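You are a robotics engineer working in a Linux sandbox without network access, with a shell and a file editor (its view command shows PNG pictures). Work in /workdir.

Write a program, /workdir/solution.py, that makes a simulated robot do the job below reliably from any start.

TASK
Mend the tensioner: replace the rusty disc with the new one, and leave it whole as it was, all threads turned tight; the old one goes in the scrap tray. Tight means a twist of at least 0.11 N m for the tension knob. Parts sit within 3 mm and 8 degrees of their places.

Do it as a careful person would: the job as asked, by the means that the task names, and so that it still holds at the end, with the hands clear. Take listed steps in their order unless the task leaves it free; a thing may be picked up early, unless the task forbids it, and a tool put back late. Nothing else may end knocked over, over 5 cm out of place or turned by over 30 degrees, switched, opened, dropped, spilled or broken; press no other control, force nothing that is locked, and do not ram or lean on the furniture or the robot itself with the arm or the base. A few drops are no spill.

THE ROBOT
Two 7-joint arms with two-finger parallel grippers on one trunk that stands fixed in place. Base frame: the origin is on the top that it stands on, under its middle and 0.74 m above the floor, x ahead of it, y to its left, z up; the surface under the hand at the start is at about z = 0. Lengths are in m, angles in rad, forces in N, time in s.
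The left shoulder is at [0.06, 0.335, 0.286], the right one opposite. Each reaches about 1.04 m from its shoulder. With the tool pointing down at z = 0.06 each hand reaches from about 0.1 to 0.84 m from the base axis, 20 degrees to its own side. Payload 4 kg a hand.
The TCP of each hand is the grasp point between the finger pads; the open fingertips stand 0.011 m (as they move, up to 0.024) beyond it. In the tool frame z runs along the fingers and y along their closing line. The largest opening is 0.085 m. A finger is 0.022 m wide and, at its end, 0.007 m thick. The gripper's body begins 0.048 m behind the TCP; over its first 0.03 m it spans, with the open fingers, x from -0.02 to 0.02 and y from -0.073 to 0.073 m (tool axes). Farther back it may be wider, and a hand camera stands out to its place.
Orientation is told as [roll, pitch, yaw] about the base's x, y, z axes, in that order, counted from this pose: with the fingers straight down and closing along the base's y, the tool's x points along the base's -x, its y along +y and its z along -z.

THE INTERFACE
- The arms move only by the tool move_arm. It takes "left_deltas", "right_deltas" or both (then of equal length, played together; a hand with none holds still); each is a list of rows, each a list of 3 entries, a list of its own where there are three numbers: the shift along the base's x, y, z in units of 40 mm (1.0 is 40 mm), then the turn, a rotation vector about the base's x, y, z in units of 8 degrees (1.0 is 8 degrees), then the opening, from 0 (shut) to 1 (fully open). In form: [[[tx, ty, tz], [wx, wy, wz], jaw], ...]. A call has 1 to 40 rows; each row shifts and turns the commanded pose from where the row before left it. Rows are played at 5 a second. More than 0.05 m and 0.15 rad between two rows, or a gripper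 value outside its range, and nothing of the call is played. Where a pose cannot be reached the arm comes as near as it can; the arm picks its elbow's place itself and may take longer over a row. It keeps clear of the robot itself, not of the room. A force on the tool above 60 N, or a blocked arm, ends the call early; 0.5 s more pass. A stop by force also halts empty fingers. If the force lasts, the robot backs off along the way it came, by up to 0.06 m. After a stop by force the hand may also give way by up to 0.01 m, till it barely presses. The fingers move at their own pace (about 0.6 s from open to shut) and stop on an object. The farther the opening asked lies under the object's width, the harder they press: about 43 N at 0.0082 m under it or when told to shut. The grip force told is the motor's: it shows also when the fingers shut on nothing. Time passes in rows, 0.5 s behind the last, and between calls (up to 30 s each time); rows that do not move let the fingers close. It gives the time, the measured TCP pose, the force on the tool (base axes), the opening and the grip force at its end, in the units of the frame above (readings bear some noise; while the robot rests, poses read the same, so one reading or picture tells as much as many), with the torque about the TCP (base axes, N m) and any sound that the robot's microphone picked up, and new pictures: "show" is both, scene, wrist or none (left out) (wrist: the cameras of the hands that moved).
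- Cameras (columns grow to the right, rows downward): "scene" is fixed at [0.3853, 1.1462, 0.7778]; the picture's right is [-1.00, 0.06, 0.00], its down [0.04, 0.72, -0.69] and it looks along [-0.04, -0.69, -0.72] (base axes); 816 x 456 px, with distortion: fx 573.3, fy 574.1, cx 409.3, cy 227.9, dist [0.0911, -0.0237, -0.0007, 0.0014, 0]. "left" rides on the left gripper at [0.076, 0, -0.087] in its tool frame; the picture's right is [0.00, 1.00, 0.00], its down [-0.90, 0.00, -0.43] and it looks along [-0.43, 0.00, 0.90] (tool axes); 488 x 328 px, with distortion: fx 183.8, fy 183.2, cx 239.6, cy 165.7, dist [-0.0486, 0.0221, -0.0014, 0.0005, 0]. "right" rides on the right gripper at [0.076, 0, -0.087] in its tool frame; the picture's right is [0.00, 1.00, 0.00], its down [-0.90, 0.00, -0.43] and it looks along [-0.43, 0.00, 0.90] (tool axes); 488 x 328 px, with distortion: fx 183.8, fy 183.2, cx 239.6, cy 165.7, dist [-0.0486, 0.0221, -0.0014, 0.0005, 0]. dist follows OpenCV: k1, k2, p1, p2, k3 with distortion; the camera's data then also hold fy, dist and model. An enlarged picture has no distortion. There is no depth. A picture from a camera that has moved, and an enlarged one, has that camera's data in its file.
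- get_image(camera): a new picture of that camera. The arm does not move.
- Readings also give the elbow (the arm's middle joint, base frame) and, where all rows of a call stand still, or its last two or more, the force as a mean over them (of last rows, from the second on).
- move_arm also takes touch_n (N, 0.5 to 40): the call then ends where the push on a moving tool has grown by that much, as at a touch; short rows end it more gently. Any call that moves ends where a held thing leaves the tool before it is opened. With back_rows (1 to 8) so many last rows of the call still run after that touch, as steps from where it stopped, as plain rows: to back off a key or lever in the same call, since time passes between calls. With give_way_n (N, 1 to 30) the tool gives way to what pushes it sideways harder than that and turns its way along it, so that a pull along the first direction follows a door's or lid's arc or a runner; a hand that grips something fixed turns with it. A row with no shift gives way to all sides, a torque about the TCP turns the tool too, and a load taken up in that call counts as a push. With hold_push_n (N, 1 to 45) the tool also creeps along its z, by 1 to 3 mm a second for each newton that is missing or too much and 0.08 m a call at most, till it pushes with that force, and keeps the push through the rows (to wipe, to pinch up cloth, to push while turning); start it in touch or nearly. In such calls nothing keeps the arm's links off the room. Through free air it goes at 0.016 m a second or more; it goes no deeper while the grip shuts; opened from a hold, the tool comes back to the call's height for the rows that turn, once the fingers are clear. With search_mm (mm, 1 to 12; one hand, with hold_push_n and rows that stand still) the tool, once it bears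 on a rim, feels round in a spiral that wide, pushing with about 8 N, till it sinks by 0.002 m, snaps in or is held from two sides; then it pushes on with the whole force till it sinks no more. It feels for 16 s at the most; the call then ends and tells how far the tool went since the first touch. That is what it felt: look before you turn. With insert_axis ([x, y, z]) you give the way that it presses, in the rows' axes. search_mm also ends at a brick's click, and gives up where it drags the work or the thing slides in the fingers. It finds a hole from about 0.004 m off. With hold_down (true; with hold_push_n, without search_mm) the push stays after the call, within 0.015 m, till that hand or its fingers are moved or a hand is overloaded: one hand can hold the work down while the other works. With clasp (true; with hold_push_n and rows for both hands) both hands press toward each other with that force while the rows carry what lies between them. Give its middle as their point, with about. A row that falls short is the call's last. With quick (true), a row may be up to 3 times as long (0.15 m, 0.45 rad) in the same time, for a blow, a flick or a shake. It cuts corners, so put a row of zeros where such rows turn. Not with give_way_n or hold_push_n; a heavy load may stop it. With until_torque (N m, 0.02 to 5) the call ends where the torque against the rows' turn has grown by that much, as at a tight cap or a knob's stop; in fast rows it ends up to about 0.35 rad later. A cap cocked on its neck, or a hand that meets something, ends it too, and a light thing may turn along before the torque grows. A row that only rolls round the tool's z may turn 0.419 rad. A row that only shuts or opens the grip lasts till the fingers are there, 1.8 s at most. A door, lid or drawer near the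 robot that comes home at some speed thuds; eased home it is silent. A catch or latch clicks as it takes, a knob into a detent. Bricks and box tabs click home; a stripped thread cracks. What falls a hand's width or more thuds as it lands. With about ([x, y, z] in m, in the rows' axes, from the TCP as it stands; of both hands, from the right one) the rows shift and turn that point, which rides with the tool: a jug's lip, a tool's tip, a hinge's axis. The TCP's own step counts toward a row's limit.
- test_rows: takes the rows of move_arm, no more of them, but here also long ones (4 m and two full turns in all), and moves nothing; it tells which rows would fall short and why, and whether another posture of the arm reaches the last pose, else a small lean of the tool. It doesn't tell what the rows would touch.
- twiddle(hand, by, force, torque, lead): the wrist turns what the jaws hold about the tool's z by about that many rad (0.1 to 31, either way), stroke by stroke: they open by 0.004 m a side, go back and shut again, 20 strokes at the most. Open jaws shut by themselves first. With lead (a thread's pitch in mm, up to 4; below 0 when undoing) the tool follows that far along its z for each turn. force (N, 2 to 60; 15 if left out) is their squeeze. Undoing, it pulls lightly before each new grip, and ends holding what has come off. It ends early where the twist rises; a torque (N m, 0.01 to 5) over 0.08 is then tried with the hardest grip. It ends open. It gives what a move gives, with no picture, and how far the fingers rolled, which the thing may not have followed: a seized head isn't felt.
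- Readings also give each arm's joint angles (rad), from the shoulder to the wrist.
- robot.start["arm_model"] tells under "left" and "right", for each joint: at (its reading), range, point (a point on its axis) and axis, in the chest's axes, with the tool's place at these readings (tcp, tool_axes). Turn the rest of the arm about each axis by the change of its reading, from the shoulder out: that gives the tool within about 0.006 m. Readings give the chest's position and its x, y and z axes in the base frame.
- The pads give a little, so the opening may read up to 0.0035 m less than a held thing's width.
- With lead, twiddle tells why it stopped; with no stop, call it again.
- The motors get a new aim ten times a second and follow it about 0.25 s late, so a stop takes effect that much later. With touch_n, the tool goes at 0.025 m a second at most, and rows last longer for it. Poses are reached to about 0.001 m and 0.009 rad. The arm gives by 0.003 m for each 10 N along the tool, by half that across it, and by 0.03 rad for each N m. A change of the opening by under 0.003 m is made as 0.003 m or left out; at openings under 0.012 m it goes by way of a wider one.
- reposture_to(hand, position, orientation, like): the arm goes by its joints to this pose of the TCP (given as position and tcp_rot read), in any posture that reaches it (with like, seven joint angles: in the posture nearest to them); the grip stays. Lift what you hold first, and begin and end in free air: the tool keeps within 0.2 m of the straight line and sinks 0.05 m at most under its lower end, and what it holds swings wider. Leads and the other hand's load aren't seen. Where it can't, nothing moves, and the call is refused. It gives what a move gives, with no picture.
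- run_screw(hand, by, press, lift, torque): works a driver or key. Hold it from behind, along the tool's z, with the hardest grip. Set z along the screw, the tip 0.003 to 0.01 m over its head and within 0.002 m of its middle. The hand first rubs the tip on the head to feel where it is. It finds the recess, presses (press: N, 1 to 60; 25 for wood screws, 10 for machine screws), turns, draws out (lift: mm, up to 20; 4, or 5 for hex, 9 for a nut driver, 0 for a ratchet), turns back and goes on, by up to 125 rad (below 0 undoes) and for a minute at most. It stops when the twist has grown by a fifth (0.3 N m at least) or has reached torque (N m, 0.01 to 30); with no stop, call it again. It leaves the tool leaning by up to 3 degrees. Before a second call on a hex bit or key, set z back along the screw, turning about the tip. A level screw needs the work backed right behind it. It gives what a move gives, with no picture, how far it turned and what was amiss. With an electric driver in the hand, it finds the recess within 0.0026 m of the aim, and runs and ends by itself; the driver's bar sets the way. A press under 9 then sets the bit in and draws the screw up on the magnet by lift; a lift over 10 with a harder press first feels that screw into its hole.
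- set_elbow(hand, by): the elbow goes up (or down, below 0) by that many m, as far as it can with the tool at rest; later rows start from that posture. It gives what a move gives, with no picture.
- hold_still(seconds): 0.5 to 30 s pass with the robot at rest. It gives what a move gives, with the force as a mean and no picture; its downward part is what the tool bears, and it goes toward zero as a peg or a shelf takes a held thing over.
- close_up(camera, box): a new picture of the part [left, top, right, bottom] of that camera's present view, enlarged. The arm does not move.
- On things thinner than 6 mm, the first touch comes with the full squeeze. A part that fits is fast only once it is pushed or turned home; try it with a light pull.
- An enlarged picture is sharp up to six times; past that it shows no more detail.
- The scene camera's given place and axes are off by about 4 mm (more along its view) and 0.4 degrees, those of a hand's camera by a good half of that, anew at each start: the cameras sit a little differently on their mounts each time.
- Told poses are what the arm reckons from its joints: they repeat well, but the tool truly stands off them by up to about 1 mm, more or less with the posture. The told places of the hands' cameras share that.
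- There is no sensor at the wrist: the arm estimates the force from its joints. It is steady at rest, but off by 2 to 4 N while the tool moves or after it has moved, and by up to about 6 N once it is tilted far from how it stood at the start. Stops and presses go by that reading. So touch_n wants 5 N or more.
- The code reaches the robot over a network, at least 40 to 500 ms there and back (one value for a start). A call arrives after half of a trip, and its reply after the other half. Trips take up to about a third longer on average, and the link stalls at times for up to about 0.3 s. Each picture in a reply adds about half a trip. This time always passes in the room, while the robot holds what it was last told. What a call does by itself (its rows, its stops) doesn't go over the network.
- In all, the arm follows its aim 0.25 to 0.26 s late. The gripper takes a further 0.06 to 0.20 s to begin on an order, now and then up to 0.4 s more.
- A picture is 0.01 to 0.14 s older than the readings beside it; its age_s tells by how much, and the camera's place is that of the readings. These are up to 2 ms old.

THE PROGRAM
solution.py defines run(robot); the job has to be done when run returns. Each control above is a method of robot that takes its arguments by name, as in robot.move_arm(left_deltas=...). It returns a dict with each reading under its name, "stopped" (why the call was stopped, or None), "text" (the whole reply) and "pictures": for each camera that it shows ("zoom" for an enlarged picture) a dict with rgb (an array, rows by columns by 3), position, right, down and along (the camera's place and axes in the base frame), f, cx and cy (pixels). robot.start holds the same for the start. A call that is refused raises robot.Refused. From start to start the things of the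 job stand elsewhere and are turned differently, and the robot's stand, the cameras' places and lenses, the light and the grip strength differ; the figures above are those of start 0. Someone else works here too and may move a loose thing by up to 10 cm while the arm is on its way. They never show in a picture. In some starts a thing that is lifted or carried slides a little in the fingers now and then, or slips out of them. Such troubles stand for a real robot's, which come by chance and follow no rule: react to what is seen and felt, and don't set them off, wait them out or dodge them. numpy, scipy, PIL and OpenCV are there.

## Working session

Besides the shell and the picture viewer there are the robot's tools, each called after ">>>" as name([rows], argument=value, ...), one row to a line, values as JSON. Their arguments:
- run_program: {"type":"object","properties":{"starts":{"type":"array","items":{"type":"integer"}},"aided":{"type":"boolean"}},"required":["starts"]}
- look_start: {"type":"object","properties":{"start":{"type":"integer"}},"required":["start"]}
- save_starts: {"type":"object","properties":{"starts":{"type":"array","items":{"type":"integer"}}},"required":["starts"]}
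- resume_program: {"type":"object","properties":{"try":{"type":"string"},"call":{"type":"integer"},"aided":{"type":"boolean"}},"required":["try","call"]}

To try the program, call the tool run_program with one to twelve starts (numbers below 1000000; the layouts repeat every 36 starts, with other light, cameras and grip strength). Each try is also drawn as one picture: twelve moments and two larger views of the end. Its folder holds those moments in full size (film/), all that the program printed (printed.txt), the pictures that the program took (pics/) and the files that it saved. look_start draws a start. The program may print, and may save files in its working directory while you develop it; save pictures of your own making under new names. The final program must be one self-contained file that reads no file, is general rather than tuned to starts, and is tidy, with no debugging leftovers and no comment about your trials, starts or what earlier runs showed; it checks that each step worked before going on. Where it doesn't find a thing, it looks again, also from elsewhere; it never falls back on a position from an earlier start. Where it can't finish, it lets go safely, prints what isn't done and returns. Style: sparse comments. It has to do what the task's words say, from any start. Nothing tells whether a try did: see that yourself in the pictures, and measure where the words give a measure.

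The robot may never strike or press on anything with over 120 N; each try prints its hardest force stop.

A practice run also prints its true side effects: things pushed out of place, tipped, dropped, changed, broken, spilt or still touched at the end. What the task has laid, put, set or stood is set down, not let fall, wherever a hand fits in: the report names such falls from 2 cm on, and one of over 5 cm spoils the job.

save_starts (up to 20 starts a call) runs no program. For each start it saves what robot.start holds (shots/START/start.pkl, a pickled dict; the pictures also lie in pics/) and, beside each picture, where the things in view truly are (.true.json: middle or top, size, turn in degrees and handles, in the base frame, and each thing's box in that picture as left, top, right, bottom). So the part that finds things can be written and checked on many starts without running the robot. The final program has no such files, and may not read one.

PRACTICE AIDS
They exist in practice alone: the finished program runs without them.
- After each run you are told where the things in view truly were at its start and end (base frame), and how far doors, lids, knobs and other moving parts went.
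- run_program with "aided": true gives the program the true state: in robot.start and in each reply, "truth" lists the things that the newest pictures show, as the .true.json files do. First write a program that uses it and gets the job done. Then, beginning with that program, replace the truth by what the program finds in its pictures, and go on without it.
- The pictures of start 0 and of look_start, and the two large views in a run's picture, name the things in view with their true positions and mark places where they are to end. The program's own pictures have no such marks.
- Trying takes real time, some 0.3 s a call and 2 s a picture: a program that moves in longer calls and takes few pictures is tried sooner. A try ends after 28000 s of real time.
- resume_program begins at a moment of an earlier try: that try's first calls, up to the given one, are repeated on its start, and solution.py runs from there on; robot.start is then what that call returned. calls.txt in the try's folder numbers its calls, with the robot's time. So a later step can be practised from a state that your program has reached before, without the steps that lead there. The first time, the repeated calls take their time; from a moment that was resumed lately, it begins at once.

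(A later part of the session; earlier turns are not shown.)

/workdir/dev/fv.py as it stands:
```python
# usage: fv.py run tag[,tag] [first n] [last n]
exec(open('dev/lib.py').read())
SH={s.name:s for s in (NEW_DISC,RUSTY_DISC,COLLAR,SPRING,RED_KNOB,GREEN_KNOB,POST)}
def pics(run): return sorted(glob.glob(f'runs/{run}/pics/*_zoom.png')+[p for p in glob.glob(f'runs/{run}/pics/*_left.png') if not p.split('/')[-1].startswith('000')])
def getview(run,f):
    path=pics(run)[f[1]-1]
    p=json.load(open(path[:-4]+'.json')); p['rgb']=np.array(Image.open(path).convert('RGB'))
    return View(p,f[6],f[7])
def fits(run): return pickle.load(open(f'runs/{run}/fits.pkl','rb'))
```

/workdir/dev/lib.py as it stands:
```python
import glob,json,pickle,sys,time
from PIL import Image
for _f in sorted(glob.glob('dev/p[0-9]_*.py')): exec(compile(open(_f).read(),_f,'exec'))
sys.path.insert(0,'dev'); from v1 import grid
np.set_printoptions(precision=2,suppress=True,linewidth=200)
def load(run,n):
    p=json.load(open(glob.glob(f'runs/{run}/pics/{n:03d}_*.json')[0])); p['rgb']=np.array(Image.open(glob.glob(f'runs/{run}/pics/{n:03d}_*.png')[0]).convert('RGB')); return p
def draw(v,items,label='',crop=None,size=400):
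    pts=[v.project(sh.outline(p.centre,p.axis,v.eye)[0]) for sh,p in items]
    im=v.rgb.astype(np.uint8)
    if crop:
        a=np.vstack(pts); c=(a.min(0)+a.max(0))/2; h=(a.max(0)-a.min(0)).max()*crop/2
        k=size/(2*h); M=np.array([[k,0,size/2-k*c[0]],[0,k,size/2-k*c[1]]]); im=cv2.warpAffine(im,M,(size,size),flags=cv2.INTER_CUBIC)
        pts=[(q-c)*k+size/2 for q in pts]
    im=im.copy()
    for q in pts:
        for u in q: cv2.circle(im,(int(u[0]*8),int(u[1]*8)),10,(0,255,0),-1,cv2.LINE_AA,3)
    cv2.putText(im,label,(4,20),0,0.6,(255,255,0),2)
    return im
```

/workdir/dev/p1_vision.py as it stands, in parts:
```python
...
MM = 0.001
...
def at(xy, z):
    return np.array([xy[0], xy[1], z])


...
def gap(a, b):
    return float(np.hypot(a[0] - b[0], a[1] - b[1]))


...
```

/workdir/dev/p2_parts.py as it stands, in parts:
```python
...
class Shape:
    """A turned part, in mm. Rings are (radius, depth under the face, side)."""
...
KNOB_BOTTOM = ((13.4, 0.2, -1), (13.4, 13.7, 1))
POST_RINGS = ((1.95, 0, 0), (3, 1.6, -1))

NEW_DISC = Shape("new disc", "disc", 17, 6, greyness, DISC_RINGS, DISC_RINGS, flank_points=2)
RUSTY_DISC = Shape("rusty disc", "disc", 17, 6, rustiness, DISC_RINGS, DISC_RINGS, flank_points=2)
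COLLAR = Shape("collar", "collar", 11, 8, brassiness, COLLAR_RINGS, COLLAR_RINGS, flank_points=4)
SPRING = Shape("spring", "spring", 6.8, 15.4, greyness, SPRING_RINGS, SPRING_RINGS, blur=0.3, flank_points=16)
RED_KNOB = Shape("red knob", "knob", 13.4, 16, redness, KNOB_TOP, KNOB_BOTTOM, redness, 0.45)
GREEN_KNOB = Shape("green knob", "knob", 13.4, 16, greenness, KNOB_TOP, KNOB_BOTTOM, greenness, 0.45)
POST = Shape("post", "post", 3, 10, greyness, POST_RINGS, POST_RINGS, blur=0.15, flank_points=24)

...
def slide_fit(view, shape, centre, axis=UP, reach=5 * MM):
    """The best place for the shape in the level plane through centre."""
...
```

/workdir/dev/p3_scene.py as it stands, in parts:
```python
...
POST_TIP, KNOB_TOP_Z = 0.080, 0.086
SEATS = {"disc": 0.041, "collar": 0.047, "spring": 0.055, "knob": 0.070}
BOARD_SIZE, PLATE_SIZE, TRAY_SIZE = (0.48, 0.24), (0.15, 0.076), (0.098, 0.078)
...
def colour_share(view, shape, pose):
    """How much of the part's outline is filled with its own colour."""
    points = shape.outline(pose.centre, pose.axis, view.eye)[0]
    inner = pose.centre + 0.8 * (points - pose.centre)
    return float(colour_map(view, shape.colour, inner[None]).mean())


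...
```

```bash
cd /workdir && cp -r dev dev_old_011 && python3 - <<'E'
import re
p='dev/p2_parts.py'; s=open(p).read()
s=s.replace('''POST_RINGS = ((1.95, 0, 0), (3, 1.6, -1))
''','''POST_RINGS = ((1.95, 0, 0), (3, 1.6, -1))
RIM_RINGS = ((17, 0, 0), (17, 4.4, 1))
STAND_RINGS = ((15, 0, 0),)
''')
s=s.replace('''POST = Shape("post"''','''DISC_RIM = Shape("disc rim", "disc", 17, 6, greyness, RIM_RINGS, RIM_RINGS, flank_points=2)
STAND = Shape("stand", "stand", 15, 1, greyness, STAND_RINGS, STAND_RINGS, flank_points=1)
POST = Shape("post"''')
open(p,'w').write(s)
p='dev/p3_scene.py'; s=open(p).read()
s=s.replace('SEATS = {"disc"','SEATS = {"stand": 0.0378, "disc"')
open(p,'w').write(s)
E
cat > /tmp/a.py <<'E'
exec(open('dev/fv.py').read())
def seat(s,post): return at(post,SEATS[s.kind]+s.height/2*MM)
for run in ['011_start0','011_start1','011_start4','011_start10','011_start21','011_start34']:
    seen=set()
    for f in fits(run):
        if f[0] not in('post','seated') or f[1] in seen: continue
        seen.add(f[1]); v=getview(run,f)
        T=f[10]; on=[]
        ref=[t for t in T if t['name'] in('disc','rusty disc','pressure collar','tension spring','tension knob') and gap(np.array(t['centre']),f[3])<0.007 and t['centre'][2]<0.09]
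        on=''.join(t['name'].split()[-1][0] if t['name']!='rusty disc' else 'R' for t in ref)
        c=max((slide_fit(v,s,seat(s,f[3]),reach=8*MM) for s in (DISC_RIM,STAND)),key=lambda p:p.score)
        sc=[slide_fit(v,s,seat(s,f[3]),reach=8*MM).score for s in (DISC_RIM,STAND)]
        tip=slide_fit(v,POST,at(c.centre,0.075),reach=0.6*MM)
        out=[]
        for s in (NEW_DISC,RUSTY_DISC,COLLAR,SPRING,RED_KNOB):
            p=slide_fit(v,s,seat(s,c.centre),reach=1.2*MM); out.append(f'{s.name[:3]} {p.score:.2f}/{colour_share(v,s,p):.1f}')
        print(run[9:],f[1],f'{on:5}','rim %.2f stand %.2f'%tuple(sc),'tip %.2f'%tip.score,np.round((tip.centre-c.centre)[:2]*1000,1),'|',' '.join(out))
E
python3 /tmp/a.py
```

```text
0 11 csR   rim 0.48 stand 0.30 tip 0.40 [ 0.3 -0.1] | new 0.30/0.5 rus 0.30/0.4 col 0.32/0.5 spr 0.55/0.9 red 0.01/0.0
0 16 cR    rim 0.48 stand 0.31 tip 0.46 [ 0.3 -0. ] | new 0.27/0.2 rus 0.27/0.4 col 0.43/0.6 spr 0.22/0.4 red 0.01/0.0
0 21 R     rim 0.50 stand 0.23 tip 0.46 [ 0.3 -0.1] | new 0.40/0.3 rus 0.40/0.7 col 0.21/0.0 spr 0.14/0.4 red 0.00/0.0
0 31       rim 0.21 stand 0.58 tip 0.42 [0.1 0.3] | new 0.14/1.0 rus 0.14/0.0 col 0.09/0.0 spr 0.07/1.0 red 0.00/0.0
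0 34 d     rim 0.58 stand 0.23 tip 0.32 [-0.   0.1] | new 0.43/1.0 rus 0.43/0.0 col 0.16/0.0 spr 0.12/1.0 red 0.00/0.0
0 39 d     rim 0.58 stand 0.24 tip 0.31 [0.  0.2] | new 0.42/1.0 rus 0.42/0.0 col 0.15/0.0 spr 0.12/1.0 red 0.00/0.0
0 42 dc    rim 0.57 stand 0.32 tip 0.43 [0.  0.1] | new 0.30/0.6 rus 0.30/0.0 col 0.44/0.6 spr 0.21/0.5 red 0.00/0.0
0 47 dc    rim 0.58 stand 0.32 tip 0.41 [0.  0.1] | new 0.32/0.6 rus 0.32/0.0 col 0.45/0.6 spr 0.21/0.5 red 0.00/0.0
0 50 dcs   rim 0.57 stand 0.31 tip 0.33 [0. 0.] | new 0.38/0.9 rus 0.38/0.0 col 0.33/0.5 spr 0.51/0.9 red 0.00/0.0
0 55 dcs   rim 0.56 stand 0.31 tip 0.35 [-0.1  0.1] | new 0.36/0.9 rus 0.36/0.0 col 0.33/0.5 spr 0.52/0.9 red 0.03/0.0
0 58 dcsk  rim 0.44 stand 0.27 tip 0.06 [-1.5 -1. ] | new 0.24/0.4 rus 0.24/0.0 col 0.20/0.3 spr 0.14/0.0 red 0.44/1.0
1 13 csR   rim 0.46 stand 0.31 tip 0.43 [-0.3 -0.5] | new 0.31/0.5 rus 0.31/0.4 col 0.31/0.5 spr 0.51/0.9 red 0.02/0.0
1 18 cR    rim 0.48 stand 0.32 tip 0.45 [-0.3 -0.5] | new 0.25/0.3 rus 0.25/0.5 col 0.46/0.6 spr 0.21/0.4 red 0.01/0.0
1 23 R     rim 0.47 stand 0.20 tip 0.47 [-0.3 -0.4] | new 0.39/0.3 rus 0.39/0.7 col 0.16/0.0 spr 0.16/0.4 red 0.00/0.0
1 33       rim 0.19 stand 0.58 tip 0.38 [-0.  -0.2] | new 0.14/1.0 rus 0.14/0.0 col 0.12/0.0 spr 0.07/1.0 red 0.00/0.0
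1 36 d     rim 0.52 stand 0.19 tip 0.27 [-0.4 -0.6] | new 0.38/1.0 rus 0.38/0.0 col 0.18/0.0 spr 0.18/1.0 red 0.00/0.0
1 41 d     rim 0.52 stand 0.19 tip 0.27 [-0.3 -0.5] | new 0.40/1.0 rus 0.40/0.0 col 0.18/0.0 spr 0.11/1.0 red 0.00/0.0
1 42 d     rim 0.52 stand 0.19 tip 0.27 [-0.3 -0.6] | new 0.38/1.0 rus 0.38/0.0 col 0.17/0.0 spr 0.18/1.0 red 0.00/0.0
1 43 d     rim 0.52 stand 0.22 tip 0.28 [-0.3 -0.6] | new 0.39/1.0 rus 0.39/0.0 col 0.17/0.0 spr 0.12/1.0 red 0.00/0.0
1 44 d     rim 0.53 stand 0.19 tip 0.26 [-0.3 -0.6] | new 0.39/1.0 rus 0.39/0.0 col 0.15/0.0 spr 0.14/1.0 red 0.00/0.0
1 45 d     rim 0.52 stand 0.20 tip 0.30 [-0.3 -0.6] | new 0.38/1.0 rus 0.38/0.0 col 0.17/0.0 spr 0.15/1.0 red 0.00/0.0
4 11 csR   rim 0.49 stand 0.32 tip 0.38 [-0.5  0. ] | new 0.32/0.5 rus 0.32/0.4 col 0.30/0.5 spr 0.55/0.9 red 0.02/0.0
4 16 cR    rim 0.50 stand 0.30 tip 0.47 [-0.4  0. ] | new 0.27/0.2 rus 0.27/0.4 col 0.42/0.6 spr 0.23/0.4 red 0.02/0.0
4 21 R     rim 0.51 stand 0.24 tip 0.52 [-0.5  0.1] | new 0.40/0.4 rus 0.40/0.6 col 0.19/0.0 spr 0.22/0.5 red 0.01/0.0
4 31       rim 0.22 stand 0.53 tip 0.42 [ 0.1 -0.1] | new 0.12/1.0 rus 0.12/0.0 col 0.07/0.0 spr 0.11/1.0 red 0.00/0.0
4 35 d     rim 0.55 stand 0.25 tip 0.33 [ 0.5 -0.4] | new 0.43/1.0 rus 0.43/0.0 col 0.19/0.0 spr 0.14/1.0 red 0.00/0.0
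4 40 d     rim 0.55 stand 0.24 tip 0.34 [ 0.5 -0.3] | new 0.42/1.0 rus 0.42/0.0 col 0.18/0.0 spr 0.13/1.0 red 0.00/0.0
4 43 dc    rim 0.55 stand 0.29 tip 0.47 [ 0.5 -0.3] | new 0.30/0.6 rus 0.30/0.0 col 0.42/0.6 spr 0.22/0.5 red 0.00/0.0
4 48 dc    rim 0.55 stand 0.32 tip 0.47 [ 0.5 -0.3] | new 0.29/0.6 rus 0.29/0.0 col 0.41/0.6 spr 0.23/0.5 red 0.00/0.0
4 51 dcs   rim 0.56 stand 0.32 tip 0.41 [ 0.5 -0.4] | new 0.32/0.9 rus 0.32/0.0 col 0.35/0.5 spr 0.52/0.9 red 0.00/0.0
4 56 dcs   rim 0.55 stand 0.31 tip 0.38 [ 0.5 -0.3] | new 0.32/0.9 rus 0.32/0.0 col 0.32/0.5 spr 0.51/0.9 red 0.03/0.0
4 59 dck   rim 0.43 stand 0.26 tip 0.06 [1.6 1.3] | new 0.25/0.3 rus 0.25/0.0 col 0.18/0.2 spr 0.16/0.0 red 0.45/1.0
10 11 csR   rim 0.51 stand 0.29 tip 0.45 [0.  0.2] | new 0.33/0.5 rus 0.33/0.4 col 0.35/0.5 spr 0.55/0.9 red 0.01/0.0
10 16 cR    rim 0.51 stand 0.30 tip 0.52 [0.1 0.3] | new 0.28/0.2 rus 0.28/0.4 col 0.43/0.6 spr 0.20/0.4 red 0.01/0.0
10 21 R     rim 0.52 stand 0.24 tip 0.54 [0.  0.4] | new 0.41/0.4 rus 0.41/0.6 col 0.20/0.0 spr 0.14/0.3 red 0.01/0.0
10 31       rim 0.21 stand 0.58 tip 0.47 [0.1 0.5] | new 0.13/1.0 rus 0.13/0.0 col 0.09/0.0 spr 0.08/1.0 red 0.00/0.0
10 34 d     rim 0.55 stand 0.24 tip 0.36 [-0.1  0.3] | new 0.42/1.0 rus 0.42/0.0 col 0.17/0.0 spr 0.11/1.0 red 0.00/0.0
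10 39 d     rim 0.57 stand 0.43 tip 0.39 [-0.2  0.3] | new 0.44/1.0 rus 0.44/0.0 col 0.17/0.0 spr 0.12/1.0 red 0.00/0.0
10 42 dc    rim 0.56 stand 0.31 tip 0.51 [-0.2  0.3] | new 0.29/0.6 rus 0.29/0.0 col 0.42/0.6 spr 0.17/0.5 red 0.00/0.0
10 47 dc    rim 0.55 stand 0.31 tip 0.51 [0.  0.2] | new 0.29/0.6 rus 0.29/0.0 col 0.43/0.6 spr 0.20/0.5 red 0.00/0.0
10 52 dc    rim 0.57 stand 0.35 tip 0.49 [-0.1  0.2] | new 0.31/0.6 rus 0.31/0.0 col 0.43/0.6 spr 0.19/0.5 red 0.00/0.0
10 55 dc    rim 0.57 stand 0.35 tip 0.51 [-0.1  0.3] | new 0.30/0.6 rus 0.30/0.0 col 0.44/0.6 spr 0.17/0.6 red 0.00/0.0
10 58 dc    rim 0.55 stand 0.35 tip 0.52 [-0.1  0.5] | new 0.30/0.6 rus 0.30/0.0 col 0.44/0.6 spr 0.17/0.6 red 0.00/0.0
10 62 dcs   rim 0.55 stand 0.37 tip 0.46 [-0.1  0.4] | new 0.32/0.9 rus 0.32/0.0 col 0.36/0.5 spr 0.51/0.9 red 0.00/0.0
10 67 dcs   rim 0.54 stand 0.35 tip 0.45 [-0.1  0.3] | new 0.32/0.9 rus 0.32/0.0 col 0.36/0.5 spr 0.51/0.9 red 0.03/0.0
10 70 dck   rim 0.41 stand 0.25 tip 0.05 [-1.  -1.5] | new 0.24/0.3 rus 0.24/0.0 col 0.19/0.2 spr 0.18/0.0 red 0.44/1.0
21 11 csR   rim 0.47 stand 0.28 tip 0.44 [ 0.2 -0.4] | new 0.30/0.5 rus 0.30/0.4 col 0.32/0.5 spr 0.51/0.9 red 0.01/0.0
21 16 cR    rim 0.47 stand 0.31 tip 0.45 [ 0.2 -0.3] | new 0.26/0.2 rus 0.26/0.4 col 0.41/0.6 spr 0.21/0.4 red 0.01/0.0
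21 21 R     rim 0.49 stand 0.24 tip 0.46 [ 0.1 -0.3] | new 0.40/0.3 rus 0.40/0.6 col 0.19/0.0 spr 0.20/0.5 red 0.00/0.0
21 31       rim 0.20 stand 0.58 tip 0.41 [0.3 0.1] | new 0.13/1.0 rus 0.13/0.0 col 0.09/0.0 spr 0.07/1.0 red 0.00/0.0
21 34 d     rim 0.56 stand 0.24 tip 0.27 [0.4 0.1] | new 0.37/1.0 rus 0.37/0.0 col 0.14/0.0 spr 0.12/1.0 red 0.00/0.0
21 45 d     rim 0.53 stand 0.24 tip 0.28 [0.4 0. ] | new 0.37/1.0 rus 0.37/0.0 col 0.17/0.0 spr 0.12/1.0 red 0.00/0.0
21 46 d     rim 0.54 stand 0.23 tip 0.26 [0.5 0.1] | new 0.37/1.0 rus 0.37/0.0 col 0.16/0.0 spr 0.11/1.0 red 0.00/0.0
21 47 d     rim 0.54 stand 0.23 tip 0.27 [0.5 0.1] | new 0.36/1.0 rus 0.36/0.0 col 0.16/0.0 spr 0.12/1.0 red 0.00/0.0
21 48 d     rim 0.54 stand 0.23 tip 0.27 [0.4 0.1] | new 0.36/1.0 rus 0.36/0.0 col 0.16/0.0 spr 0.11/1.0 red 0.00/0.0
34 11 csR   rim 0.48 stand 0.31 tip 0.38 [-0.6  0.1] | new 0.32/0.4 rus 0.32/0.4 col 0.32/0.5 spr 0.53/0.9 red 0.01/0.0
34 16 cR    rim 0.49 stand 0.33 tip 0.42 [-0.6  0.1] | new 0.27/0.2 rus 0.27/0.4 col 0.44/0.6 spr 0.18/0.2 red 0.01/0.0
34 21 R     rim 0.49 stand 0.22 tip 0.47 [-0.6  0.1] | new 0.40/0.4 rus 0.40/0.6 col 0.18/0.0 spr 0.15/0.3 red 0.00/0.0
34 31       rim 0.20 stand 0.57 tip 0.39 [-0.  0.] | new 0.13/1.0 rus 0.13/0.0 col 0.10/0.0 spr 0.08/1.0 red 0.00/0.0
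34 34 d     rim 0.57 stand 0.24 tip 0.25 [-0.1 -0.1] | new 0.38/1.0 rus 0.38/0.0 col 0.16/0.0 spr 0.13/1.0 red 0.00/0.0
34 39 d     rim 0.56 stand 0.24 tip 0.26 [-0.2 -0.2] | new 0.40/1.0 rus 0.40/0.0 col 0.16/0.0 spr 0.13/1.0 red 0.00/0.0
34 40 d     rim 0.57 stand 0.23 tip 0.28 [-0.3 -0.1] | new 0.40/1.0 rus 0.40/0.0 col 0.17/0.0 spr 0.14/1.0 red 0.00/0.0
34 41 d     rim 0.57 stand 0.25 tip 0.29 [-0.2 -0.1] | new 0.40/1.0 rus 0.40/0.0 col 0.16/0.0 spr 0.14/1.0 red 0.00/0.0
34 42 d     rim 0.58 stand 0.25 tip 0.29 [-0.3 -0.1] | new 0.40/1.0 rus 0.40/0.0 col 0.17/0.0 spr 0.13/1.0 red 0.00/0.0
34 43 d     rim 0.58 stand 0.25 tip 0.28 [-0.3 -0.1] | new 0.39/1.0 rus 0.39/0.0 col 0.17/0.0 spr 0.14/1.0 red 0.00/0.0
```

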